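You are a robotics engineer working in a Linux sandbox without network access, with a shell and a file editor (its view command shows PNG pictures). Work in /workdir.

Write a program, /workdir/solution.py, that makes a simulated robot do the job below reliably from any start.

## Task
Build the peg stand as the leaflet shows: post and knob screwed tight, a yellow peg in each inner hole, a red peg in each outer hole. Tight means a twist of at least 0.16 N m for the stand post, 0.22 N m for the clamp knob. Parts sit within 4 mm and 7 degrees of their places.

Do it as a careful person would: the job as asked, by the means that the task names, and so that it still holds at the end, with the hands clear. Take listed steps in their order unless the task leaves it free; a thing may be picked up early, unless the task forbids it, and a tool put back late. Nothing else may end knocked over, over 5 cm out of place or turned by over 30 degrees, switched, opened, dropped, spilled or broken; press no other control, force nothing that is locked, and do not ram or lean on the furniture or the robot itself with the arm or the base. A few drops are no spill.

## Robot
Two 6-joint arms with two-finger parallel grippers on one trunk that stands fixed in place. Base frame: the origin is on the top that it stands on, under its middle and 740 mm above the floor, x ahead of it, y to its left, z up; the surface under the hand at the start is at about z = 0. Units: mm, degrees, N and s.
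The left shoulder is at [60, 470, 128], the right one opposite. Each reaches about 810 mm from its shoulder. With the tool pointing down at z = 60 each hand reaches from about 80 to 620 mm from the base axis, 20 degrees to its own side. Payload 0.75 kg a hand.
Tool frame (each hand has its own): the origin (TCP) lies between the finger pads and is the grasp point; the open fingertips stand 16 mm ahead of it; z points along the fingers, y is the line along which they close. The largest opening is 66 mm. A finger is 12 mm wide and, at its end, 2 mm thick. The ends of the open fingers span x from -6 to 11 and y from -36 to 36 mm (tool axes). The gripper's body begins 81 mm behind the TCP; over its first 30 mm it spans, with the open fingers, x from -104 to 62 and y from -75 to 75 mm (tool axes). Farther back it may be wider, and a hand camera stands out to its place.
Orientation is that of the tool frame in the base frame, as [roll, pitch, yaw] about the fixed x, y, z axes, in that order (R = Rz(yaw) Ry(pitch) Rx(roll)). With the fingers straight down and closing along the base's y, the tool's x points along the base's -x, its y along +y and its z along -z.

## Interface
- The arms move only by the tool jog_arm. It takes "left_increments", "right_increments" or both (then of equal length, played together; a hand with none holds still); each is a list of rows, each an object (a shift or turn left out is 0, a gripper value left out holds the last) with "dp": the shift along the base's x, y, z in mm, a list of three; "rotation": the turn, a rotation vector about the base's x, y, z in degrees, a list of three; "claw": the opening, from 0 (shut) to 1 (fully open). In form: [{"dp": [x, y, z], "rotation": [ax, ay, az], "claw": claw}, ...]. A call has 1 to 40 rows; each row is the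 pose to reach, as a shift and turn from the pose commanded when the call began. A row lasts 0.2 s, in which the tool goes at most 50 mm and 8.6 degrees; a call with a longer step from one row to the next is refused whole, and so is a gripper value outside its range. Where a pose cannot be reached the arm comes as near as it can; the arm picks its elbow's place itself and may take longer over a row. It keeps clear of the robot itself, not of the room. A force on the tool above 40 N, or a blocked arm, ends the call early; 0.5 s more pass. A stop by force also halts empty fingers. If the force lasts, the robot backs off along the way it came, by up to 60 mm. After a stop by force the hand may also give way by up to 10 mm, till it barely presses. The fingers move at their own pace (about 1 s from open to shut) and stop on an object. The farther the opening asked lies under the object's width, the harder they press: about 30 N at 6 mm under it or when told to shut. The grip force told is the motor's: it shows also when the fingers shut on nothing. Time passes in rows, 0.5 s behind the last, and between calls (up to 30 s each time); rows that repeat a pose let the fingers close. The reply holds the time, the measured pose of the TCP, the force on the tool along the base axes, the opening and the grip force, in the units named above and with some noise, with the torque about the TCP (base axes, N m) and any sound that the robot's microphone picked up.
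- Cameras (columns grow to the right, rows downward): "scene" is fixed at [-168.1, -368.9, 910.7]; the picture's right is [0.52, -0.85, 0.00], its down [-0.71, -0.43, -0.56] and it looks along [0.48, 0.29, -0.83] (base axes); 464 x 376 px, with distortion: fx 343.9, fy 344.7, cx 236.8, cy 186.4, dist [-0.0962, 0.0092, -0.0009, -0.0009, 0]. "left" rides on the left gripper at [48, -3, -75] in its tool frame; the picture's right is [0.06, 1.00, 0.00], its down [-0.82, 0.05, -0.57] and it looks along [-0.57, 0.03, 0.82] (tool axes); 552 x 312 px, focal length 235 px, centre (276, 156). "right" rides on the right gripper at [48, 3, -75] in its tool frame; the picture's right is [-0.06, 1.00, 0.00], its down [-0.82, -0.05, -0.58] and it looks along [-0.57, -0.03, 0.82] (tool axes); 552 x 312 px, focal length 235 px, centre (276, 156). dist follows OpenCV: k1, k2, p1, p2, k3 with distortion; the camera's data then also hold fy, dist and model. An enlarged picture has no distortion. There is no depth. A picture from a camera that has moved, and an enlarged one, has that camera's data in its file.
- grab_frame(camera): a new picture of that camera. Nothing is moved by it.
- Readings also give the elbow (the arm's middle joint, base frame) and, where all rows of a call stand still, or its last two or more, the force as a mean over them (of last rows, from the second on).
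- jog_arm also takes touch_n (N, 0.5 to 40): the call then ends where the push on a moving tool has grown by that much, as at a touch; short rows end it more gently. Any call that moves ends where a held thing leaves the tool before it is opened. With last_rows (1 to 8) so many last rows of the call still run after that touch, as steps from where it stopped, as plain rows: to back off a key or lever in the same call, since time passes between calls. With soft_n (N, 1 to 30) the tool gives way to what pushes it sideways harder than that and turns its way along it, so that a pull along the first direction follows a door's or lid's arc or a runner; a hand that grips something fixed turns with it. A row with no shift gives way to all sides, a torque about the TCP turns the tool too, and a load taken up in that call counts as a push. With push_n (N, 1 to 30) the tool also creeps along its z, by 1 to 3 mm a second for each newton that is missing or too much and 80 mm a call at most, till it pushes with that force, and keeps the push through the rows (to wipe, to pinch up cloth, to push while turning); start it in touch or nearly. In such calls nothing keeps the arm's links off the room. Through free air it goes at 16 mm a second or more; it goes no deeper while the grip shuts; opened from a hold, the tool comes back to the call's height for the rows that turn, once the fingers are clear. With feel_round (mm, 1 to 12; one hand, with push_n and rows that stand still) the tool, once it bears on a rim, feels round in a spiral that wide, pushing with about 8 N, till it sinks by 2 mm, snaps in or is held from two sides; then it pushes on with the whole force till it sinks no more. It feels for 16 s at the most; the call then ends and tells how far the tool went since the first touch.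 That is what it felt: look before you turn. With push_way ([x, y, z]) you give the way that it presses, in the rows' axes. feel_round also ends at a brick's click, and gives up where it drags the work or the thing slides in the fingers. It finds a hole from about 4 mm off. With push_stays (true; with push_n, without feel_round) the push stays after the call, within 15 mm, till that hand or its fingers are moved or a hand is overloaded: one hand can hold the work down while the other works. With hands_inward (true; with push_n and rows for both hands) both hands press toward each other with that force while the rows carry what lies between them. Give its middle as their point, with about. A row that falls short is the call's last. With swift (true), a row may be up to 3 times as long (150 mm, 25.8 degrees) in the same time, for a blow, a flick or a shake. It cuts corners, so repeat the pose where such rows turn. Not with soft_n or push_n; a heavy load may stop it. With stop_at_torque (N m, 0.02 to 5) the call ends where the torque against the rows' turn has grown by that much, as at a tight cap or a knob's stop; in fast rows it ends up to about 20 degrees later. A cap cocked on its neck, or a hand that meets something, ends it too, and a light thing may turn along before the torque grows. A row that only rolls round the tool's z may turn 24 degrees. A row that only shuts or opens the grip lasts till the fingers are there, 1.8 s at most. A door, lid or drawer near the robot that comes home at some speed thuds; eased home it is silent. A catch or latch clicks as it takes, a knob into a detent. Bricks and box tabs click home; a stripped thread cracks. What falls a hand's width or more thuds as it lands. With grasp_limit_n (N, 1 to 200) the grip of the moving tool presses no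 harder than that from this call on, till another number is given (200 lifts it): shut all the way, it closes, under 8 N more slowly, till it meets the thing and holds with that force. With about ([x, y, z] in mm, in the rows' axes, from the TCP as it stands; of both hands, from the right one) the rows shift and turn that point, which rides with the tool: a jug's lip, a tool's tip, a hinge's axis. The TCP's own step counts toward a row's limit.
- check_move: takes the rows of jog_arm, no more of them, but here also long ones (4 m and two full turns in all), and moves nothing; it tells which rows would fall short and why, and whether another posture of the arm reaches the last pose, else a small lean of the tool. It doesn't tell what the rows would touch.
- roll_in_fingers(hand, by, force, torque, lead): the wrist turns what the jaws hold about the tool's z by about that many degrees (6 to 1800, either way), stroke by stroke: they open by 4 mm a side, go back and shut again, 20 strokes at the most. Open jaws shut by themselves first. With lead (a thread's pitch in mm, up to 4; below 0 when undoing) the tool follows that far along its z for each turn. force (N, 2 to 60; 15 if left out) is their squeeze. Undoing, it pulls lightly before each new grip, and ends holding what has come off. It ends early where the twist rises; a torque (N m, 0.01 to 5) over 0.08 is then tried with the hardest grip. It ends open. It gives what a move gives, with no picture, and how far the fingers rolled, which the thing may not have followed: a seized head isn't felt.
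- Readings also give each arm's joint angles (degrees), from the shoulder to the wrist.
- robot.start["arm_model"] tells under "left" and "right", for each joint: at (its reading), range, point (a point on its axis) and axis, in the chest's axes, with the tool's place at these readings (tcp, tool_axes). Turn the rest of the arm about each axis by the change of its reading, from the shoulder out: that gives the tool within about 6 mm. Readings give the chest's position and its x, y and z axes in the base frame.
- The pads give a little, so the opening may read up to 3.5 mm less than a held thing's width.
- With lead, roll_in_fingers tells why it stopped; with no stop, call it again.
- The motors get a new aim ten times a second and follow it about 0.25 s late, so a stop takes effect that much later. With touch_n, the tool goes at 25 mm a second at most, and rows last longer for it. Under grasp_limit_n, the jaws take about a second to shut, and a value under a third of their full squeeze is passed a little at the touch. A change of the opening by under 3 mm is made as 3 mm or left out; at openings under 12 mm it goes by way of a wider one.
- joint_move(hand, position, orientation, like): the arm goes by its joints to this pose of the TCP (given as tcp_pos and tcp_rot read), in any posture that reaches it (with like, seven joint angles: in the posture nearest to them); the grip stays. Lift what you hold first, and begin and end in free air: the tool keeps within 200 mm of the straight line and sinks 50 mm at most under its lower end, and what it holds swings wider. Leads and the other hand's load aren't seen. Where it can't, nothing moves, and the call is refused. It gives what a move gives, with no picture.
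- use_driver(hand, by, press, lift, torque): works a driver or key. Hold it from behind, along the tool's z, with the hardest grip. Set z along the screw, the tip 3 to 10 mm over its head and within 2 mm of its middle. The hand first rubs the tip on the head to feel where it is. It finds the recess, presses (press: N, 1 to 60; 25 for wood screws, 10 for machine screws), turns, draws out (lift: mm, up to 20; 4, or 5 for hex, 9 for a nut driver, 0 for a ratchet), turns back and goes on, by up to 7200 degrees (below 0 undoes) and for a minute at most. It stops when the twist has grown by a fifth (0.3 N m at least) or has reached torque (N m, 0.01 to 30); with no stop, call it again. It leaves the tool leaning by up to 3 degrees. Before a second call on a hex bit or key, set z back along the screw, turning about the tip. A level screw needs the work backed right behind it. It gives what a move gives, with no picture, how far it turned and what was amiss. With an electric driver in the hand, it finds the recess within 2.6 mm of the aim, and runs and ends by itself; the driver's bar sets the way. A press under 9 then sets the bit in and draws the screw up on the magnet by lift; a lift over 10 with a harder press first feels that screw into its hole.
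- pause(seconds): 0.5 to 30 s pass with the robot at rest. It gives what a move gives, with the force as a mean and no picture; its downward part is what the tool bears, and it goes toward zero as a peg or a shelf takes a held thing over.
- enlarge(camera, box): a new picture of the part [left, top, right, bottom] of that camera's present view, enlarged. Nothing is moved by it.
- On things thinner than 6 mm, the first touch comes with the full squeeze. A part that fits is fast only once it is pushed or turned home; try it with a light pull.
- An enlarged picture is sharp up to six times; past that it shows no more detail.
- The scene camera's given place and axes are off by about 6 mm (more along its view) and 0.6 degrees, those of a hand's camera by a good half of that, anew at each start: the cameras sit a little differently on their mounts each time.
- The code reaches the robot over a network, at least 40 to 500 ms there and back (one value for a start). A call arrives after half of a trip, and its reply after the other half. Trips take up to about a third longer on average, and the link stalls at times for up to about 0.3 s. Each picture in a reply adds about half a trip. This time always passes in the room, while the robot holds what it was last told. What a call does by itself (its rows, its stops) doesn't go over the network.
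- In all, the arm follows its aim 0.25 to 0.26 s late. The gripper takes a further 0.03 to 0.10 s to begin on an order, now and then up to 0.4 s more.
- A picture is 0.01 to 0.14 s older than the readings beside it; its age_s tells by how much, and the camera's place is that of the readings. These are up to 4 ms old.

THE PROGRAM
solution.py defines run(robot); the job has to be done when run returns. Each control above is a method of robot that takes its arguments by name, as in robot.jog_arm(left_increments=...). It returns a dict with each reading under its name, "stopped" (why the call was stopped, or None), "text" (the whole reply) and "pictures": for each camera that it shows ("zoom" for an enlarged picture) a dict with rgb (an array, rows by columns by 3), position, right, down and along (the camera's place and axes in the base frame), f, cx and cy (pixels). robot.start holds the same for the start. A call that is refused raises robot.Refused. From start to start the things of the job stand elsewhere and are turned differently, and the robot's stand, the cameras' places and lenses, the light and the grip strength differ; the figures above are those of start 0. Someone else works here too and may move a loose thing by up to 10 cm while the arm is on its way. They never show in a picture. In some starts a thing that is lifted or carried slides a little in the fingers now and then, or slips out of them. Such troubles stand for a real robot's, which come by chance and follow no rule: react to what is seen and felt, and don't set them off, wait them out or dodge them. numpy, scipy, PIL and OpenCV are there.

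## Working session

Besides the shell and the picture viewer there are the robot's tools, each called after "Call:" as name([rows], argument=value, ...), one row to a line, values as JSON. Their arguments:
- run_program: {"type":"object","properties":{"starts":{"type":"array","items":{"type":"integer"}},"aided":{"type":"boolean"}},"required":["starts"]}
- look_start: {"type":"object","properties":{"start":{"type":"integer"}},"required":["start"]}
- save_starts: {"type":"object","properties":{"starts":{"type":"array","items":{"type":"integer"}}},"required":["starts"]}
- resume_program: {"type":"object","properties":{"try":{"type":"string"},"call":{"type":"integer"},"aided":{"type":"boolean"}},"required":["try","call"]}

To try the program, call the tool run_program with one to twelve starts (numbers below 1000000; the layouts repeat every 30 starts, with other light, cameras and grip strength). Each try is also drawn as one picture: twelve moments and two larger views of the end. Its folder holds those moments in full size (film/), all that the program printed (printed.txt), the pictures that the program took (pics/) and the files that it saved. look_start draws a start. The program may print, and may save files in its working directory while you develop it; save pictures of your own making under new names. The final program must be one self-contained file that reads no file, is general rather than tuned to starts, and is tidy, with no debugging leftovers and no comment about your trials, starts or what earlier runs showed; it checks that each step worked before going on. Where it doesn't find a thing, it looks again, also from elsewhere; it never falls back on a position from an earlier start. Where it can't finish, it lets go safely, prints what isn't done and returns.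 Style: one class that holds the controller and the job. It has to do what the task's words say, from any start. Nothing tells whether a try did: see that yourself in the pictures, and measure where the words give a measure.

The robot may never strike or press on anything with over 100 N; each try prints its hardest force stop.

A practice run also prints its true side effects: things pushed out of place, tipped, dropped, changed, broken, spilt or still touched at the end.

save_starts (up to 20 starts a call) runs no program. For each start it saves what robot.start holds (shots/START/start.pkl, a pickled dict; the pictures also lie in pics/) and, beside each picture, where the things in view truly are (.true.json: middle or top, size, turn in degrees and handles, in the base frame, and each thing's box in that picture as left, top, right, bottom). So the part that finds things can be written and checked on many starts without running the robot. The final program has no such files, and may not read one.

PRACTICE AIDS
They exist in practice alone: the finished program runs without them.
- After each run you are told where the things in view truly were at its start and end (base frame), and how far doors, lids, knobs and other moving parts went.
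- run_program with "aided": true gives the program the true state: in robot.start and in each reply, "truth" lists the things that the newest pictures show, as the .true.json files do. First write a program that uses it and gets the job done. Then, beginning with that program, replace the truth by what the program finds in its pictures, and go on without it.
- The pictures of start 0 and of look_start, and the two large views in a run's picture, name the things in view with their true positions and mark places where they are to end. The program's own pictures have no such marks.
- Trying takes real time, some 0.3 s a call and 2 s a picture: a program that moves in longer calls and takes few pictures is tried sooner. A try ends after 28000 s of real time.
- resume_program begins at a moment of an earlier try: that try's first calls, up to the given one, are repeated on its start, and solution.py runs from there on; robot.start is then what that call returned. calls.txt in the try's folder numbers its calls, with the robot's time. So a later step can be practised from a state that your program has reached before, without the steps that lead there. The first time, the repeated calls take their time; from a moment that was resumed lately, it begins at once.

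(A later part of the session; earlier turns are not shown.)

```bash
cd /workdir && cat src/k_stand.py
```

```text
    # ------------------------------------------------------------ the foot and the screws

    def approach(self, name, hands, tools, opening, extra):
        """Brings a hand before the best of the tool's poses (in the frame of a part of the stand), each with an extra cost.

        Gives the hand and that pose."""
        tools, hold = self.at(name) @ tools, Record(T=pose(), opening=opening)
        stances = [self.stances(hand, None, tools, [hold], 25.0, extra(hand, tools)).best(0) for hand in hands]
        stance = min(filter(None, stances), key=lambda stance: stance.cost, default=None)
        if not stance:
            raise Trouble(f"no hand can get at the {name}")
        tool = inverse(self.at(name)) @ stance.frame
        self.park(other_hand(stance.hand))
        self.set_jaws(stance.hand, 66)
        self.travel(stance.hand, stance.backed)
        self.see_again(stance.hand, name, 4)
        self.set_jaws(stance.hand, opening)
        return stance.hand, tool

    def press(self, hand, way, force=20, outward=0.0):
        """Presses down; outward makes up for the tool's drift toward the shoulder."""
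        shift = outward * unit((self.at(hand)[:3, 3] - SHOULDER[hand]) * [1, 1, 0]) - way * Z
        self.glide(hand, shifted(self.at(hand), shift), pace=2.5, push=-force * Z)

    def lift_off(self, hand):
        self.retreat(hand, up=20, pace=6)
        self.retreat(hand, back=35, pace=20)

    def hold_foot(self, hand):
        """Presses the foot down on the mat with shut fingers."""
        axes = pointing(*np.mgrid[0:360:15, 25:56:10].reshape(2, -1) * DEG)
        toward = bearing(carry(inverse(self.at("foot")), SHOULDER[hand]))
        tools = np.concatenate([pose(tip - axes @ FINGERTIP, axes) for tip in hinge(Z, toward + np.array([-30, 0, 30]) * DEG) @ [55, 0, 21]])
        tool = self.approach("foot", [hand], tools, 3, lambda _, tools: 3 * tools[:, 2, 2] ** 2)[1]
        self.glide(hand, shifted(self.at("foot") @ tool, 2 * Z), pace=8)
        self.press(hand, 10)

    def press_home(self, name):
        """Presses a peg that stands proud into its hole with shut fingers, harder at each try."""
        socket = self.seated[name]
        socket.presses += 1
        axes = pointing(*np.mgrid[0:360:15, 10:56:15].reshape(2, -1) * DEG)
        tools = pose((PEG_HEAD[-1][1] + 5) * Z - axes @ (FINGERTIP + 5 * X), axes)
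        hand, tool = self.approach(name, HANDS, tools, 3, lambda _, tools: 2 - 2 * tools[:, 2, 2] ** 2)
        for height, pace in ((9, 8), (2, 3)):
            self.glide(hand, shifted(self.at(name) @ tool, height * Z), pace)
        self.glide(hand, shifted(self.at(hand), ((self.at(name) @ tool - self.at(hand))[2, 3] - 5) * Z), 3)
        self.press(hand, socket.proud + 2, 4 + 4 * socket.presses, outward=1.2)
        self.lift_off(hand)
        self.check_seat(hand, name)

    def reviewer(self, name):
        """The hand that is best placed to look at a part of the stand; the other makes way."""
        hand = min(HANDS, key=lambda h: abs(norm(self.at(name)[:3, 3] - SHOULDER[h]) - 520))
        self.park(other_hand(hand))
        return hand

    def seek_in_place(self, name):
        """Sees whether a lost part has fallen into the place for which it was meant."""
        socket = self.seated[name] = self.meant.pop(name)
        self.parts[name] = put(self.world, name, socket.on, socket.T, np.zeros(6), SHAPES[PARTS[name]])
        try:
            self.check_seat(self.reviewer(name), name)
        except Trouble:
            self.seated.pop(name, None)
            raise

    def see_again(self, hand, name, moved):
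        """Sees a part of the stand, which may have moved."""
        self.steady(moved)
        view = self.picture(hand, carry(self.at(name), self.parts[name].model.corners), 15)
        if self.match(view, "foot", shifted(self.parts["foot"].T, ring(2 * moved, 0, 5)))[name] < FITS:
            self.lose("foot")

    def overlook_stand(self, turns=()):
        """How well the stand's parts fit a picture from the fixed camera; the hub may have made one of the turns."""
        self.steady(3)
        names = ["foot", *self.seated]
        view = self.picture("scene", np.vstack([carry(self.at(name), self.parts[name].model.corners) for name in names]), 30)
        fits = self.match(view, "hub", [self.parts["hub"].T @ spin(Z, angle) for angle in turns if "hub" in names])
        return {name: fits[name] for name in names if name in fits}

    def seek_stand(self):
        """Seeks the foot with all that stands on it: with the fixed camera, then with the hands out of its way, then from above."""
        foot, self.side = self.parts["foot"], None
        for attempt in range(3):
            views = []
            for hand in HANDS * (attempt > 0):
                with contextlib.suppress(Trouble):
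                    self.park(hand)
                    self.floor = STAND_HEIGHT * bool(self.seated)
                    views += [self.look_down(hand, spot) for spot in SPOTS[hand] * (attempt > 1)]
                    self.park(hand)
                self.floor = 0.0
            x, y = self.lost["foot"]
            views += self.overlook((x - 170, x + 170, y - 170, y + 170), (-230, 200, -330, 330))
            for view in views:
                colour_maps(view)
            others = [(part.model, self.at(name, "mat")) for name, part in self.parts.items() if name not in self.family("foot")]
            found = find_part(views, "foot", others, 0.45)
            if found:
                put(self.world, "foot", "mat", found.T @ spin(Z, bearing(foot.T[:3, 0]) - bearing(found.T[:3, 0])), spread(3, (1, 1, 0)))
                if np.mean([*self.overlook_stand(np.arange(8, 360, 8) * DEG).values()] or 0) > FITS:
                    del self.lost["foot"]
                    return
        raise Trouble("cannot find the foot")

    def in_the_way(self, sites):
        """For each loose part, whether the foot would meet it on its way to each of the sites (in the mat's frame)."""
        here, meets = self.at("foot", "mat")[:3, 3], {}
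        for name in self.parts.keys() - self.family("foot"):
            points = carry(self.at(name, "mat"), self.parts[name].model.skin[::4])
            distances = distance_to_way(points, here, sites[:, None]).min(1)
            meets[name] = distances < min(FOOT_RADIUS + 8, distance_to_way(points, here, here).min() - 1)
        return meets

    def site(self, hand, distance):
        """The place on the mat to which the foot should go to be within a distance of a shoulder."""
        here = self.at("foot", "mat")[:3, 3]
        sites = np.array([(x, y, MAT_TOP) for x in range(-120, -39, 8) for y in range(-76, 109, 4)])
        own, other = (np.linalg.norm((carry(self.mat, sites) - SHOULDER[h])[:, :2], axis=1) for h in (hand, other_hand(hand)))
        cost = ((own - distance).clip(0) / 10) ** 2 + other / 200 + np.linalg.norm(sites - here, axis=1) / 300
        return sites[np.argmin(cost + ((-85 - sites[:, 0]).clip(0) / 30) ** 2 + 0.6 * sum(self.in_the_way(sites).values()))]

    def stands_near(self, hand, distance):
        here, goal = self.at("foot", "mat")[:3, 3], self.site(hand, distance)
        now, best = np.linalg.norm((carry(self.mat, [here, goal]) - SHOULDER[hand])[:, :2], axis=1)
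        return now < max(distance, best) + 11 and here[0] > -135

    def slide_stand(self, side, distance):
        """Clears the way, and draws the foot, by its stud or by the post, to within a distance of a shoulder."""
        site = self.site(side, distance)
        for name, meets in sorted(self.in_the_way(site[None]).items()):
            if meets[0]:
                stance = self.any_pick(name)
                self.pick(name, stance)
                return self.put_aside(stance.hand)
        way = (carry(self.mat, site) - self.at("foot")[:3, 3]) * [1, 1, 0]
        width, height, tilts = (22, 62, (52, 58, 64, 70)) if "post" in self.seated else (7.2, 37, (0, 15, 30))
        tools = np.concatenate([ROUND @ pose(height * Z, pointing(0, tilt * DEG, roll)) @ pose(-8 * Z)
                                for tilt in tilts for roll in (0, math.pi)])

        def at_the_end(hand, tools):
            wrists = (shifted(tools, way) @ pose(-(BACK + HAND_LENGTH + 20) * Z))[:, :3, 3]
            cramped = ((55 - clearance(TRUNK.planes, wrists)).clip(0) / 15) ** 2
            return awkwardness(reach(self.arms[hand], shifted(tools, way))).min(-1) + cramped + 0.5 * (tools[:, :3, 0] @ unit(way)) ** 2

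        hand, tool = self.approach("foot", HANDS, tools, width + 22, at_the_end)
        self.glide(hand, self.at("foot") @ tool @ pose(-20 * Z), pace=8)
        self.see_again(hand, "foot", 1)
        self.glide(hand, self.at("foot") @ tool, pace=4)
        self.settle(hand, self.at("foot") @ tool, 1.9)
        self.grip(hand, "foot", width)
        end, pull = shifted(self.at(hand), way + 2 * Z), 3 * unit(way)
        for _ in range(4):
            self.glide(hand, end, pace=7, push=pull + 4 * Z)
            short = (end - self.at(hand))[:3, 3] * [1, 1, 0]
            pull = pull * (pull @ short > 0) + 0.2 * short
            if norm(short) < 6:
                break
        self.glide(hand, self.at(hand))
        put(self.world, "foot", "mat", self.at(hand, "mat") @ inverse(tool), spread(3, (1, 1, 0)))
        self.set_jaws(hand, 66)
        self.retreat(hand, back=BACK)
        hand_over(self.world, "foot", None)
        self.see_mat(8)
        hand_over(self.world, "foot", "mat")
        self.see_again(hand, "foot", 4)

    def put_aside(self, hand):
        stance = next(self.setdowns(hand), None)
        if stance is None:
            raise Trouble(f"no room to put the {self.arms[hand].held} down")
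        self.put_down(stance)

    def twist(self, hand):
        """The torque (N m) with which the tool tightens a screw, less the last joint's friction."""
        return -self.arms[hand].torque @ self.arms[hand].told[:3, 2] - ROLL_FRICTION

    def over_head(self, hand, name, above):
        """The tool's pose, rolled as it is, along a screw's axis and so far above its head."""
        R = self.at(hand)[:3, :3]
        return pose(carry(self.at(name), (SCREWS[name].height + above) * Z), shortest_turn(R[:, 2], -self.at("foot")[:3, 2]) @ R)

    def take_head(self, hand, name, roll, force):
        """Opens the fingers, rolls the wrist back, and takes a screw's head by its middle."""
        self.set_jaws(hand, SCREWS[name].width + 16)
        if norm((self.at(hand) - self.over_head(hand, name, 0))[:2, 3]) > 4:
            self.settle(hand, self.over_head(hand, name, 0), 2)
        self.roll(hand, roll - self.arms[hand].q[5], 22 * DEG)
        loosen(self.world, name, spread(0.5, (0.3, 0.3, 0)))
        if self.look(hand, name)[name] < FITS:
            self.see_again(hand, name, 5)
        self.settle(hand, self.over_head(hand, name, 0), 1.1)
        self.grip(hand, name, SCREWS[name].width, force)

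    def stroke(self, hand, name):
        """Turns a screw with a light grip once as far as the wrist goes, and tells whether it has come to bear."""
        arm = self.arms[hand]
        self.take_head(hand, name, -STROKE / 2, 20)
        start = arm.q[5]
        stopped = self.roll(hand, STROKE / 2 - start, 12 * DEG, push=-3 * Z, stop_at_torque=0.12)["stopped"]
        self.parts[name].T = self.parts[name].T @ pose((start - arm.q[5]) / (2 * math.pi) * SCREWS[name].pitch * Z)
        return bool(stopped)

    def tighten(self, hand, name):
        """Turns a screw on with a hard grip, a little at a time, and tells whether it has taken ample twist."""
        spec, twists = SCREWS[name], [0.0]
        self.press(other_hand(hand), 5)
        self.take_head(hand, name, 0, 200)
        while max(twists) < spec.twist + 0.14 and len(twists) < 14 and self.arms[hand].opening > spec.width - 5:
            self.roll(hand, 6 * DEG, 2 * DEG, push=-3 * Z)
            twists.append(self.twist(hand))
        return max(twists) > spec.twist + (0.14 if len(twists) < 14 else 0.06)

    def screw(self, name):
        """Screws a part down from above, stroke by stroke, while the other hand holds the foot."""
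        hand, helper, wide = "left", "right", SCREWS[name].width + 16
        self.hold_foot(helper)
        try:
            self.set_jaws(hand, wide)
            self.steady()
            centre = carry(self.at(name), (SCREWS[name].height + 50) * Z)
            leaning = pose(centre, pointing(bearing(centre - SHOULDER[hand]), np.arange(0, 25, 8) * DEG))
            start = next((q for q in reach(self.arms[hand], leaning)[:, 0] if awkwardness(q) < 2), None)
            if start is None:
                raise Trouble(f"the {name} is out of reach")
            self.travel(hand, np.r_[start[:5], -STROKE / 2])
            self.look(hand, name)
            self.glide(hand, self.over_head(hand, name, 20))
            if any(self.stroke(hand, name) and self.tighten(hand, name) for _ in range(SCREWS[name].strokes)):
                self.tight.add(name)
        finally:
            self.set_jaws(hand, wide)
            self.retreat(hand, up=25, pace=6)
            self.lift_off(helper)
        self.park(hand)
        self.check_seat(helper, name)
        if name not in self.tight:
            del self.seated[name]
            raise Trouble(f"the {name} does not get tight")

    # ------------------------------------------------------------ the job

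    def inspect(self):
        """Takes the hands clear, and sees that the stand is whole and each peg still hangs in its hole."""
        for hand in HANDS:
            self.park(hand)
        fits = self.overlook_stand()
        if np.mean([*fits.values()] or 0) < FITS:
            self.lose("foot")
        for name in [name for name in self.seated if PARTS[name] in PEGS and fits.get(name, 0) < FITS + 0.1]:
            self.check_seat(self.reviewer(name), name)
        self.inspected = True

    def next_step(self):
        """The first thing that is still to be done, in the leaflet's order, as a function; or None."""
        if "foot" in self.lost:
            return self.seek_stand
        for name in PARTS:
            if name in self.meant and name not in self.parts:
                return functools.partial(self.seek_in_place, name)
            if name not in self.parts:
                return functools.partial(self.seek, name, self.lost.get(name, (0, 0)))
        for name, socket in self.seated.items():
            if socket.proud and socket.presses < 4:
                return functools.partial(self.press_home, name)
        holding = next((hand for hand in HANDS if self.arms[hand].held), None)
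        for kind in SEATS:
            loose = any(PARTS[name] == kind and name not in self.seated for name in PARTS)
            if not loose and (kind not in SCREWS or kind in self.tight):
                continue
            if holding:
                fitting = PARTS[self.arms[holding].held] == kind
                return functools.partial(self.fit_part, kind) if fitting else functools.partial(self.put_aside, holding)
            side = SIDES[SEATS[kind].on == "arm"]
            if side != self.side and not self.stands_near(*side):
                return functools.partial(self.slide_stand, *side)
            self.side = side
            return functools.partial(self.fit_part if loose else self.screw, kind)
        return None if self.inspected else self.inspect

    def back_out(self, hand):
        """Takes a hand out of close quarters, back along its fingers or up, where that gives it more room."""
        arm, obstacles, T = self.arms[hand], self.obstacles(hand), self.at(hand)
        for way in (Z, -T[:3, 2])[::1 if arm.held else -1]:
            postures = [edge_toward(arm, shifted(T, length * way), arm.q)[0] for length in (0, 12, 24, 36)]
            now, *rooms = (self.room(hand, q, obstacles, load=self.load(hand)) for q in postures)
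            if now < 12 and min(rooms) > now - 3 and rooms[-1] > now - 1:
                return self.glide(hand, shifted(T, 36 * way), pace=8, slack=np.inf)

    def recover(self):
        """Frees the hands after a step has failed, and sees whether the mat or the stand has moved."""
        for hand, arm in sorted(self.arms.items(), key=lambda item: bool(item[1].held)):
            if arm.held:
                self.set_jaws(hand, 0)
                if arm.opening < 6:
                    self.forget(arm.held)
            self.back_out(hand)
        self.see_mat(3)
        if "foot" in self.parts and np.mean([*self.overlook_stand().values()] or 1) < 0.8 * FITS:
            self.lost["foot"] = self.at("foot", "mat")[:2, 3]

    def work(self):
        """Does step after step, and gives up only after many of them have failed."""
        failures, step = 0, self.survey
        while step and failures < MOST_FAILURES:
            try:
                step()
            except (Trouble, self.robot.Refused) as trouble:
                print(f"Trying again: {trouble}.")
                failures += 1
                with contextlib.suppress(Trouble, self.robot.Refused):
                    self.recover()
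            step = self.next_step()
        for hand in HANDS:
            with contextlib.suppress(Trouble, self.robot.Refused):
                if self.arms[hand].held:
                    self.put_aside(hand)
                self.park(hand)
        undone = [f"{name} not in its place" for name in PARTS if name != "foot" and name not in self.seated]
        undone += [f"{name} not pressed home" for name, socket in self.seated.items() if socket.proud]
        undone += [f"{name} not tight" for name in SCREWS if name not in self.tight]
        undone += ["the finished stand not seen"] * (not self.inspected)
        print("Not done: " + ", ".join(undone) if undone else "The peg stand is built.")


def run(robot):
    PegStand(robot).work()
```

```bash
cd /workdir && cat src/f_grasp.py && cat devjob.py && cat t11.py | head -150
```

```text
# ---------------------------------------------------------------- grasps and seats

ROUND = spin(Z, np.arange(0, 360, 15) * DEG)
PEGS = ("yellow", "red")
ALIKE = {**dict.fromkeys(SHAPES, ROUND), **dict.fromkeys(PEGS, ROUND[::12]), "hub": ROUND[::6], "arm": ROUND[:1]}  # turns that change nothing
LOOKALIKES = {"arm": spin(X, np.array([math.pi]), -6 * Z),
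              **dict.fromkeys(PEGS, np.concatenate([ROUND[2:12:2], pose(np.outer([5, 10, 16, 23, 30, 38, 46], Z))]))}
# Where the pads may close: the point between them, the line along which they close, the width there, a cost for
# putting the part in when it is held there, and the least and greatest angle of the fingers from straight down.
PEG_HOLDS = [((0, 0, z), T[:3, 1], 25, *rest) for T in ROUND[:12] for z, *rest in ((74, 0, 0, 60), (68, 1, 70, 110))]
HOLDS = {"post": [((0, 0, z), Y, 22, abs(z - 105) / 60, 0, 180) for z in (75, 105, 135)],
         "hub": [((0, 0, 13), Y, 58, 0, 0, 180), ((-21, 0, 13), Y, 17, 0.8, -170, 180)],
         "knob": [((0, 0, 19), Y, 31.8, 0, 0, 70), ((0, 0, 14), Y, 31.8, 1, 80, 120), ((0, 0, 2), Y, 48.4, 3, 0, 180)],
         "arm": [((x, 0, -6), *rest, -170, 180) for x, *rest in ((45, Y, 27, 0), (89, Y, 27, 2.5), (43, Z, 11.3, 0.5), (89, Z, 11.3, 2.5))],
         **dict.fromkeys(PEGS, PEG_HOLDS)}
GOOD_ENOUGH, TOO_DEAR = 5.5, 14.0  # costs of a move: up to which it is made with one grasp, and at all
BACK, RISE = 55.0, 60.0  # how far the hand stands off before it grasps, and how far it lifts


def seat(on, places, depth, play, pivot, rest=0.0, gap=0.0, tip=(0, 0, 0), aim=0.7, keyed=False, snug=0.0):
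    """How a part fits on another. Its tip, aimed that closely, sinks by depth, the last of it snugly; it is let go
    from a gap and rests that much above its place until it is screwed down; it has some play about a pivot; and
    unless it is keyed, it may be turned any way about its axis."""
    return Record(on=on, places=places, depth=depth, play=spread(*play), pivot=np.array(pivot, float), rest=rest,
                  gap=gap, tip=np.array(tip, float), aim=aim, keyed=keyed, snug=snug)


SEATS = {"post": seat("foot", [pose(26.3 * Z)], 8.7, (0.3, (0.8, 0.8, 0)), 5 * Z, rest=5.0),
         "hub": seat("post", [pose(200 * Z)], 46.0, ((0.8, 0.8, 0.3), (0.7, 0.7, 4)), 0 * Z, gap=4.0),
         "arm": seat("hub", [Q @ pose([12.15, 0, 34]) for Q in QUARTERS], 18.0, ((0.4, 0.4, 0.8), (1.2, 2.5, 1.2)),
                     (6.5, 0, -20), tip=(6.5, 0, -29.6), keyed=True),
         "knob": seat("post", [pose(234 * Z)], 4.3, (0.7, (2, 2, 0)), 0 * Z, rest=7.7),
         **{colour: seat("arm", [pose([x, 0, -61.7]) @ QUARTERS[1]], 61.4, (0.5, (1.5, 1.5, 4)), 61 * Z, aim=1.0, keyed=True, snug=14.0)
            for colour, x in zip(PEGS, (63, 115))}}
# What is screwed: the twist it needs (N m), the height of the TCP on it, its width there, its pitch, the most strokes.
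SCREWS = {"post": Record(twist=0.16, height=208.0, width=32.0, pitch=1.25, strokes=11),
          "knob": Record(twist=0.22, height=24.5, width=31.8, pitch=1.0, strokes=17)}


@functools.lru_cache(maxsize=None)
def grasps(kind):
    """The tool's poses in a part's frame at which the hand holds it and touches it nowhere else."""
    found, points = [], SHAPES[kind].skin
    for (centre, across, width, lever, least, most), side, depth in itertools.product(HOLDS[kind], (1, -1), (7, 11, 13.5)):
        hand = gripper(width + 3.6)
        for angle in np.arange(least, most + 1, 10) * DEG:
            way = hinge(across, -angle) @ (Y if across[2] else -Z)
            T = pose(centre, np.c_[np.cross(side * across, way), side * across, way]) @ pose([-1.5, 0, -depth])
            inside = carry(inverse(T), points)
            if clearance(hand.ends.planes, inside).min() > 1.3 and clearance(hand.bulk.planes, inside).min() > 5:
                found.append(Record(T=T, width=width, opening=float(np.clip(width + 16, 36, 66)), lever=lever,
                                    cost=((depth - 7) / 5) ** 2, tilt=abs(angle), askew=np.eye(4)))
    return found


@functools.lru_cache(maxsize=None)
def loose_grasps(kind):
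    """The grasps, and more with the hand leaning sideways, so that the part turns as the fingers close."""
    leans = [spin(X, angle * DEG, 7 * Z) for angle in (-14, 14)]
    return grasps(kind) + [Record(**{**vars(hold), "T": hold.T @ S, "askew": S, "cost": hold.cost + 4})
                           for hold in grasps(kind) for S in leans]


@functools.lru_cache(maxsize=None)
def lying(kind):
    """The poses over the mat's middle in which a part can be put down."""
    model, found = SHAPES[kind], []
    for R, level, period in RESTS[kind] + [(LYING, 0, 360)] * (kind == "hub"):
        if level < 50 and not (kind == "arm" and 0.3 < abs(R[2, 1]) < 0.9):
            T = lay_down(model, pose(R=R) @ pose(-model.middle), [])
            found += list(spin(Z, np.arange(0, period, 30) * DEG) @ T)
    return np.array(found)


def room_between(first, second, least):
    """The clearance between two hands that hold one part, also while either comes or goes; any value under least will do."""
    room, points = np.inf, gripper_skin(second.opening)
    for backs in ((0, 0), (18, 0), (0, 18), (36, 0), (0, 36), (BACK, 0), (0, BACK)):
        T = pose(backs[0] * Z) @ inverse(first.T) @ second.T @ pose(-backs[1] * Z)
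        if room > least:
            room = min(room, clearance(gripper(first.opening).body.planes, carry(T, points)).min())
    return room


def cheapest_hold(own, steps, limit=TOO_DEAR):
    """The cost and first stance of the best hold, each with its own cost, for all of the steps (see stances)."""
    bound, found = own + sum(step.bound for step in steps), None
    for (k,) in cheapest(bound, 200):
        if bound[k] > limit - 0.3:
            break
        if all(step.best(k) for step in steps) and own[k] + sum(step.best(k).cost for step in steps) < limit:
            limit, found = own[k] + sum(step.best(k).cost for step in steps), steps[0].best(k)
    return limit, found
"""development wrapper: logging and checkpoints"""
from lib import *
import traceback
np.set_printoptions(linewidth=200,suppress=True,precision=1)
KIND={'weighted foot':'foot','arm hub':'hub','clamp knob':'knob','red hanging peg':'red','yellow hanging peg':'yellow','peg arm':'arm','stand post':'post'}
class Tap:
    def __init__(s,robot,n=0): s.r=robot; s.n=n; s.start=robot.start; s.Refused=robot.Refused; s.t=0; s.truth=robot.start.get('truth'); s.last=None; pickle.dump(robot.start,open('start.pkl','wb')) if not hasattr(robot,'replay') else 0
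    def __getattr__(s,name):
        if name.startswith('__'): raise AttributeError(name)
        def f(**k):
            s.n+=1
            try: r=getattr(s.r,name)(**k)
            except s.Refused as e: note('REFUSED',name,e,np.array(k.get('like',[])),np.array(k.get('position',[]))); s.n-=1; raise
            s.t=r.get('time_s',s.t); s.truth=r.get('truth',s.truth); s.last=r
            if name!='enlarge':
                with open('calls.pkl','ab') as fh: pickle.dump((s.n,name,k,{a:b for a,b in r.items() if a not in('text','pictures','truth')}),fh)
            extra=[l for l in r['text'].split('\n') if not l.startswith(('hardest press','stops so far','left_','right_','time_s','chest','left joints','right joints')) and name!='enlarge']
            if extra or r.get('stopped'): note('  <%s>'%name,r.get('stopped'),' | '.join(extra)[:300])
            return r
        return f
CUR=[None]; LOG=[]
def note(*a):
    if not LOG: LOG.append(open('log.txt','a'))
    t=CUR[0]; print('[%d %.0fs]'%(t.n,t.t) if t else '',*[round(x,2) if isinstance(x,float) else x for x in a],file=LOG[0],flush=True)
import lib; lib.note=note
def pr(T): return '%s %s'%(T[:3,3],Rotation.from_matrix(T[:3,:3]).as_euler('xyz',degrees=True))
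def restore(s,f):
    s.side=None; s.inspected=False; s.snags=[]; s.meant={}
    s.__dict__.update(pickle.load(open(f,'rb'))); s.__dict__.setdefault('table',s.mat)
    for n,p in s.world.nodes.items():
        if n in PARTS: p.model=SHAPES[PARTS[n]]
class Dev(PegStand):
    def __init__(s,robot,state=None):
        tap=CUR[0]=Tap(robot)
        if state:
            restore(s,state); tap.n=s.n; s.robot=tap; getattr(lib,'upgrade',lambda s:0)(s); hasattr(robot,'replay') or s.read(robot.start)
        else: super().__init__(tap)
    def save(s,tag):
        s.n=s.robot.n; d={k:v for k,v in s.__dict__.items() if k!='robot' and not callable(v)}
        pickle.dump(d,open(f'ck_{tag}.pkl','wb')); note('checkpoint',tag,'call',s.n)
    def match(s,view,*a,**k):
        r=super().match(view,*a,**k); im=draw(view,None)
        os.makedirs('o',exist_ok=True)
        with open('sights.pkl','ab') as fh: pickle.dump((s.robot.n,{x.name:(s.at(x.name,view.camera),x.quality) for x in view.sights}),fh)
        for x in view.sights: draw(view,x.edges,im)
        cv2.imwrite('o/%04d.jpg'%s.robot.n,im,[1,85])
        note('  see',view.camera[0],'f%d'%view.f,'chi %.0f'%view.surprise,' '.join('%s:%.0f'%(x.name.replace(' fingers','F').replace(' ','').replace('yellow','y').replace('red','r'),100*x.quality) for x in view.sights if x.edges.share>0.2 and x.name!='mat'),'mat',[int(100*x.quality) for x in view.sights if x.name=='mat' and len(x.edges.points)>25])
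        return r
    def terr(s,n):
        """estimate less truth"""
        if n not in s.parts: return ''
        c=carry(s.at(n),s.parts[n].model.middle); tr=[t for t in s.robot.truth or [] if KIND.get(t['name'])==PARTS[n]]
        if not tr: return '%s at %s'%(n,c)
        t=min(tr,key=lambda t:norm(t['centre']-c))
        return '%s true %s tilt %s yaw %.0f err %s dtilt %.1f'%(n,np.array(t['centre']),t['tilt'],t['yaw'],c-t['centre'],angle_between(s.at(n)[:3,2],Z)/DEG-t['tilt'])
    def est(s,n):
        T=s.at(n); return '%s mid %s z %s yaw %.1f'%(n,carry(T,s.parts[n].model.middle),T[:3,2]/DEG,bearing(T[:3,0])/DEG)
    def err(s,h,T):
        A=s.at(h); return '%s %s'%(A[:3,3]-T[:3,3],turn_vector(A@inverse(T))/DEG)
    def F(s,h): return 'F %s M %s'%(s.arms[h].force,(s.arms[h].torque*100))
    def lead(s,h,path,push=None,**k):
        a=s.arms[h]; before=(a.q.copy(),a.lag.copy(),a.touching,a.drag.copy()); r=super().lead(h,path,push,**k)
        with open('leads.pkl','ab') as fh: pickle.dump((s.robot.n,h,before,np.array(path),push,a.q.copy(),bool(r['stopped']),a.held),fh)
        return r
    def glide(s,h,goal,*a,**k):
        d=goal[:3,3]-s.at(h)[:3,3]; r=super().glide(h,goal,*a,**k); note('   glide',h[0],d,'err',s.err(h,goal),'F',s.arms[h].force,'push' if 'push' in k else ''); return r
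    def roll(s,h,*a,**k):
        r=super().roll(h,*a,**k); note('   roll',h[0],'%.0f'%(s.arms[h].q[5]/DEG),'twist %.2f'%s.twist(h),'F',s.arms[h].force,'open',s.arms[h].opening); return r
    def set_jaws(s,h,o,*a):
        r=super().set_jaws(h,o,*a); note('   jaws',h[0],o,'->',s.arms[h].opening,r[h+'_gripper_force']); return r
    def travel(s,h,g):
        n=s.robot.n; t=time.process_time(); super().travel(h,g); note('   travel',h[0],traceback.extract_stack()[-2].name,g/DEG,'calls',s.robot.n-n,'miss %.1f'%sweep(g-s.arms[h].q),'cpu %.1f'%(time.process_time()-t))
    def look(s,h,n,*a):
        r=super().look(h,n,*a); note('    ',s.terr(n)); return r
    def see_stand(s,h,p,*a):
        r=super().see_stand(h,p,*a); n=s.arms[other_hand(h)].held or list(s.seated)[-1]; note('    ',s.terr(n))
        so=getattr(s,'socket',None)
        if so and so.on in s.parts and n in s.parts:
            T=inverse(so.T)@s.at(n,so.on); tip=SEATS[PARTS[n]].tip
            note('    ',s.terr(so.on),'| tip',carry(T,tip)-tip,'lean',T[:2,2]/DEG,'sd',np.sqrt(np.diag(doubt(s.world,n,so.on,tip))[:3]))
        return r
    def pick(s,n,st):
        note('PICK',n,st.hand,'cost %.1f'%st.cost,'w',st.hold.width,'T',st.hold.T[:3,3],'tilt %.0f'%(st.hold.tilt/DEG)); super().pick(n,st); note('  picked, slip',s.err(st.hand,s.at(n)@st.hold.T))
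    def insert(s,st,so):
        s.socket=so; note('INSERT',s.arms[st.hand].held,st.hand,so.on,so.index,'cost %.1f'%st.cost); super().insert(st,so)
    def put_down(s,st): note('PUT DOWN',st.hand,pr(inverse(s.mat)@st.frame)); super().put_down(st)
    def next_step(s):
        s.steps=getattr(s,'steps',0)+1; s.save('%02d'%s.steps); st=super().next_step()
        if st and not hasattr(st,'func'): st=functools.partial(lambda _,f=st:f(),0); st.func.__name__=st.func.__defaults__[0].__name__
        tr={KIND.get(t['name']):t for t in s.robot.truth or []}; note('  yaws',*['%s %s'%(k,tr[k]['yaw']) for k in ('foot','post','hub','knob') if k in tr])
        if st: note('STEP',st.func.__name__,st.args)
        if getattr(s,'fails',0)>=getattr(lib,'STOP_FAILS',99) or (st and getattr(lib,'STOP_AT',None) in [(st.func.__name__,st.args[0])]): raise Stop
        return st
    def recover(s):
        e=sys.exc_info()[1]; s.fails=getattr(s,'fails',0)+1
        note('TROUBLE',e,[f.name for f in traceback.extract_tb(e.__traceback__)][1:]); super().recover()
class Stop(BaseException): pass
def go(robot,state=None):
    j=Dev(robot,state)
    if state: j.survey=lambda:0; j.fails=0
    try: j.work()
    except Stop: print('stopped')
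    except Exception: note('CRASH',traceback.format_exc()); print('CRASH',traceback.format_exc()[-400:])

class Faulty(Dev):
    """drops carried parts on purpose, to exercise the recovery"""
    def plan_faults(s):
        foot=[t['centre'] for t in s.robot.truth if t['name']=='weighted foot'][0]
        s.rng=np.random.default_rng(int(abs(s.robot.start['left_tcp_pos'][0]*10+s.robot.start['right_tcp_pos'][1]*1000)))
        s.faults=lib.FAULTS(s.rng,foot); s.picks=collections.Counter(); s.due=None; note('FAULTS',s.faults,os.getcwd())
    def pick(s,n,st):
        s.due=None; loose=s.parts[n].parent=='mat'; super().pick(n,st); k=PARTS[n]
        if loose: s.picks[k]+=1; s.due=s.faults.pop((k,s.picks[k]),None)
    def swing(s,h,goal,*a):
        arm=s.arms[h]
        if s.due is None or not arm.held: return super().swing(h,goal,*a)
        line=np.linspace(arm.q,goal,60); d=np.r_[0,np.cumsum(np.linalg.norm(np.diff(chain(h,line)[0][:,:3,3],axis=0),axis=1))]
        if d[-1]<s.due: s.due-=d[-1]; return super().swing(h,goal,*a)
        i=np.searchsorted(d,s.due); s.due=None
        while i>0 and abs(line[i,4])<STRAIGHT_WRIST: i-=1
        if i>0: super().swing(h,line[i],*a)
        note('INJECT',arm.held,s.est(arm.held)); s.set_jaws(h,arm.opening+10); s.robot.pause(seconds=0.5); s.set_jaws(h,0)
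        raise Trouble('injected drop')
def go_faulty(robot):
    j=Faulty(robot); j.plan_faults()
    try: j.work()
    except Stop: print('stopped')
    except Exception: note('CRASH',traceback.format_exc()); print('CRASH',traceback.format_exc()[-400:])
from mock import *
import traceback
lib.note=lambda *a:0
class Mock(PegStand):
    def twist(s,h): return 1.0
    def lead(s,h,path,push=None,**k):
        if np.abs(np.diff([s.arms[h].q,*path],axis=0))[:,:5].max()>25*DEG: s.out.append('JUMP')
        setq(s,h,path[-1]); s.t+=.2*len(path)+.9; s.k+=('stop_at_torque' in k)
        return {'stopped':'torque' if 'stop_at_torque' in k and s.k%4==0 else None}
    def swing(s,h,g,*a): s.t+=1.5+np.abs(g-s.arms[h].q)@LEVERS/250; setq(s,h,g); return True
    def set_jaws(s,h,o,force=200):
        a=s.arms[h]; s.t+=1.5
        if o==0:
            P=carry(inverse(s.at(h)),np.vstack([carry(s.at(n),skin(p.model.solids,2) if norm(carry(s.at(n),p.model.middle)-s.at(h)[:3,3])<p.model.radius+10 else p.model.skin) for n,p in s.parts.items()]))
            P=P[(abs(P[:,0]-2)<5)&(P[:,2]<16)&(P[:,2]>-10)&(abs(P[:,1])<max(a.opening,getattr(getattr(a,"hold",0),"width",0) if a.held else 0)/2+1)]; o=np.ptp(P[:,1])-1 if len(P) else 0
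        a.opening=o; a.model=gripper(round(o*2)/2)
    def picture(s,*a,**k): s.t+=.4; s.pics+=1
    def match(s,*a,**k): return collections.defaultdict(lambda:.8,dict.fromkeys(s.parts,.8))
    def pick(s,n,st): s.out.append('%s%s'%(n[0].upper(),desc(s,st))); super().pick(n,st)
    def put_down(s,st): s.out.append('down'); super().put_down(st)
    def insert(s,st,so): s.out.append('>%.1f'%st.cost); super().insert(st,so)
    def slide_stand(s,*a): s.out.append('slide'); super().slide_stand(*a)
    def screw(s,n): s.out.append('screw'); s.k=0; super().screw(n)
for s in [int(a) for a in sys.argv[1:]]:
    if not os.path.exists(f'v/state{s}.pkl'): continue
    j=load(s,Mock); j.lost={}; j.inspected=False; j.out=[]; j.t=j.pics=j.k=0; t=time.time(); bad=0
    for n in PARTS:
        if n not in j.parts: j.parts[n]=put(j.world,n,'mat',pose([100,100,0])@lying('arm')[3],np.ones(6),SHAPES[PARTS[n]])
    for i in range(60):
        step=j.next_step()
        if not step or bad>2: break
        try: step()
        except Trouble as e:
            j.out.append('!!%s@%s'%(e,traceback.extract_tb(e.__traceback__)[-3].name)); bad+=1; j.recover()
    import re
    print(s,re.sub(r'[YRA][lr][01]\.\d\(t\d+ w[12]5\) >[01]\.\d','.',' '.join(j.out)).replace(' w25','').replace(' w22',''),'| sim %.0f pics %d cpu %.0f'%(j.t,j.pics,time.time()-t),flush=True)
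```

```bash
cd /workdir && ls -t *.py | head -8; ls runs | tail -15; cat runs/044*/solution.py 2>/dev/null | head -60; ls runs/044* | head -20
```

```text
solution.py
whole.py
e8.py
t41.py
t40.py
e7.py
t39.py
t38.py
042_start92
042_start98
043_start101
043_start102
043_start106
043_start118
043_start119
043_start90
043_start91
043_start93
043_start94
043_start95
043_start96
043_start97
044_start94
import sys; sys.path.insert(0,'/workdir')
from devjob import *
def run(robot):
    j=Dev(robot,'/workdir/runs/043_start94/ck_11.pkl'); h='right'; arm=j.arms[h]; rng=np.random.default_rng(1)
    np.set_printoptions(precision=0)
    j.travel(h,np.array([20,-25,100,0,30,0])*DEG)
    def to(q):
        q=q.copy(); q[4]=abs(q[4])*np.sign(arm.q[4]); j.swing(h,q); return np.sign(arm.q[4])
    for i in range(40):
        mode=['pure','hop','jog','swift'][i%4]
        m=np.array([20,-25,100,rng.uniform(-130,130),0,rng.uniform(-100,100)])*DEG
        d=np.r_[rng.normal(0,3,3),rng.normal(0,12),0,rng.normal(0,15)]*DEG*(mode!='pure')
        s=to(m-d+14*DEG*np.eye(6)[4]); a=arm.q.copy(); b=m+d-s*14*DEG*np.eye(6)[4]; t=j.robot.t
        try:
            if mode in('pure','hop'): r=j.hop(h,b)
            elif mode=='jog': r=j.lead(h,list(np.linspace(a,b,14)[1:]))
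            else: r=j.lead(h,list(np.linspace(a,b,4)[1:]),swift=True)
            print(mode,a/DEG,b/DEG,'miss',(arm.q-b)/DEG,'rot %.0f'%(gap_between(chain(h,a)[0],chain(h,b)[0])[1]/DEG),'t %.1f'%(j.robot.t-t),r['stopped'] or '')
        except robot.Refused as e: print(mode,a/DEG,b/DEG,'REFUSED rot %.0f'%(gap_between(chain(h,a)[0],chain(h,b)[0])[1]/DEG),str(e)[:30])
calls.pkl
calls.txt
film
film.png
leads.pkl
log.txt
pics
printed.txt
solution.py
```

```bash
cd /workdir && cat src/a_geo.py | sed -n 1,127p; grep -n "HAND_EXTREMES\|^LEVERS\|^STRAIGHT_WRIST\|^ATTITUDES\|STRAIGHT_WRIST =" src/*.py; grep -n -A12 "^def pointing\|^def lay_down\|^def sweep\|^def awkwardness" src/*.py | cut -d- -f3- | head -70
```

```text
import collections
import contextlib
import functools
import itertools
import math
from types import SimpleNamespace as Record

import cv2
import numpy as np
from numpy.linalg import inv as inverse
from scipy import ndimage
from scipy.optimize import linear_sum_assignment, linprog
from scipy.spatial import ConvexHull, cKDTree
from scipy.spatial.transform import Rotation

X, Y, Z = EYE = np.eye(3)
DEG = math.pi / 180


# ---------------------------------------------------------------- rigid motions (mm, radians)

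def unit(v):
    v = np.asarray(v, float)
    return v / (np.linalg.norm(v, axis=-1, keepdims=True) + 1e-12)


def norm(v):
    return float(np.linalg.norm(v))


def turn(vector):
    return cv2.Rodrigues(np.asarray(vector, float))[0]


def turn_vector(R):
    return Rotation.from_matrix(R[:3, :3]).as_rotvec()


def hinge(axis, angle):
    """Turns about one axis, for any array of angles."""
    K, angle = cross_matrix(axis), np.asarray(angle, float)[..., None, None]
    return EYE + np.sin(angle) * K + (1 - np.cos(angle)) * (K @ K)


def pose(p=(0, 0, 0), R=EYE):
    T = np.zeros((np.shape(p)[:-1] or R.shape[:-2]) + (4, 4))
    T[..., :3, :3], T[..., :3, 3], T[..., 3, 3] = R, p, 1
    return T


def spin(axis, angle, through=(0, 0, 0)):
    R = hinge(axis, angle)
    return pose(through - R @ through, R)


def carry(T, points):
    return np.asarray(points, float) @ T[:3, :3].T + T[:3, 3]


def shifted(T, by):
    return pose(T[..., :3, 3] + by, T[..., :3, :3])


def nudge(delta):
    return pose(delta[:3], turn(delta[3:]))


def cross_matrix(v):
    return np.array([[0, -v[2], v[1]], [v[2], 0, -v[0]], [-v[1], v[0], 0]])


def adjoint(T):
    A = np.zeros((6, 6))
    A[:3, :3] = A[3:, 3:] = T[:3, :3]
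    A[:3, 3:] = cross_matrix(T[:3, 3]) @ T[:3, :3]
    return A


def angle_between(a, b):
    return math.acos(np.clip(unit(a) @ unit(b), -1, 1))


def shortest_turn(a, b):
    axis = np.cross(a, b)
    if norm(axis) < 1e-9:
        axis = np.cross(a, X if abs(unit(a)[0]) < 0.9 else Y)
    return turn(unit(axis) * angle_between(a, b))


def bearing(v):
    return math.atan2(v[1], v[0])


def wrap(angle, period=2 * math.pi):
    return (angle + period / 2) % period - period / 2


def spread(mm, degrees):
    """Standard deviations of a pose: three shifts, then three turns."""
    return np.r_[np.broadcast_to(mm, 3), np.broadcast_to(degrees, 3) * DEG].astype(float)


def between(A, B, share):
    return pose(A[:3, 3] + share * (B[:3, 3] - A[:3, 3]), turn(share * turn_vector(B @ inverse(A))) @ A[:3, :3])


def gap_between(A, B):
    """How far two poses are apart: distance and angle."""
    return norm(B[:3, 3] - A[:3, 3]), norm(turn_vector(B @ inverse(A)))


def distance_to_way(point, start, end):
    """How far, as seen from above, points lie from straight ways."""
    point, way = (point - start)[..., :2], (end - start)[..., :2]
    share = ((point * way).sum(-1) / ((way ** 2).sum(-1) + 1e-6)).clip(0, 1)
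    return np.linalg.norm(point - share[..., None] * way, axis=-1)


def cheapest(cost, most):
    """The indices of the lowest finite costs, in order."""
    order = np.argsort(cost, axis=None)[:most]
    return zip(*np.unravel_index(order[np.isfinite(cost.flat[order])], cost.shape))


def pointing(azimuth, tilt=0.0, roll=0.0):
    """A tool's axes: fingers down, then swung up by tilt toward the azimuth, and rolled about themselves."""
    return hinge(Z, azimuth) @ hinge(Y, math.pi - tilt) @ hinge(Z, roll)
src/b_shape.py:127:HAND_EXTREMES = np.array([(0, -75, -76, 1), (0, 75, -76, 1), (-104, 0, -76, 1), (62, 0, -61, 1), (2, 0, 16.5, 1)])
src/d_kin.py:21:LEVERS = np.array([450, 450, 350, 170, 200, 90])  # about how far (mm) the hand sweeps for a radian of each joint
src/d_kin.py:22:TRAVEL_ROOM, STRAIGHT_ELBOW, STRAIGHT_WRIST = 22.0, 29 * DEG, 13 * DEG
src/d_kin.py:23:ATTITUDES = pointing(*np.mgrid[0:360:15, 10:120:12, 0:360:30].reshape(3, -1) * DEG)
src/i_plan.py:9:        extremes = np.swapaxes(inverse(self.mat) @ tools @ HAND_EXTREMES.T, -1, -2)
src/a_geo.py:125:def pointing(azimuth, tilt=0.0, roll=0.0):
    """A tool's axes: fingers down, then swung up by tilt toward the azimuth, and rolled about themselves."""
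    return hinge(Z, azimuth) @ hinge(Y, math.pi - tilt) @ hinge(Z, roll)

src/d_kin.py:120:def sweep(change):
    """About how far (mm) the hand moves, at most, when the joints change by so much."""
    return np.abs(change) @ LEVERS


def joint_margins(q):
    return np.minimum(q - JOINT_RANGE[:, 0], JOINT_RANGE[:, 1] - q)


src/d_kin.py:129:def awkwardness(q):
    """A cost for postures near the joints' ends, with a stretched elbow or wrist or a twisted forearm; inf for nan."""
    bends = np.abs(q[..., [2, 4]])
    tight = np.concatenate([16 * DEG - joint_margins(q), np.array([41, 28]) * DEG - bends], -1).clip(0)
    cost = ((tight / (10 * DEG)) ** 2).sum(-1) + 0.15 * q[..., 3] ** 2
    return np.where((bends > [STRAIGHT_ELBOW, STRAIGHT_WRIST]).all(-1), cost, np.inf)


def nearest(arm, T, start):
    """The readings nearest to start at which the tool is at T, or None."""
    return min((q for q in reach(arm, T) if np.isfinite(q).all()), key=lambda q: norm(q - start), default=None)



src/f_find.py:115:def lay_down(model, T, known):
    """The pose in which a part comes to rest when it is let down from T."""
    middle, points = carry(T, model.middle), carry(T, model.skin)
    supports = [(m, pose()) for m in (MAT, *RAILS)] + [other for other in known if 0 < height_under(middle[None], [other]) < 60]
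    slopes = np.c_[np.ones(len(points)), points[:, :2] - middle[:2]]
    rise, dx, dy = linprog([1, 0, 0], -slopes, points[:, 2] - height_under(points, supports),
                           bounds=[(None, None), *[(-0.25, 0.25)] * 2]).x
    return pose(middle + rise * Z, turn([dy, -dx, 0])) @ pose(-middle) @ T


def test_pose(views, kind, T, sd, known):
    """Fits a part to the pictures from a guess of its pose, and marks the fit from 0 to 1."""
    model, world, sights = SHAPES[kind], Record(nodes={}, cov=np.zeros((0, 0))), []
```

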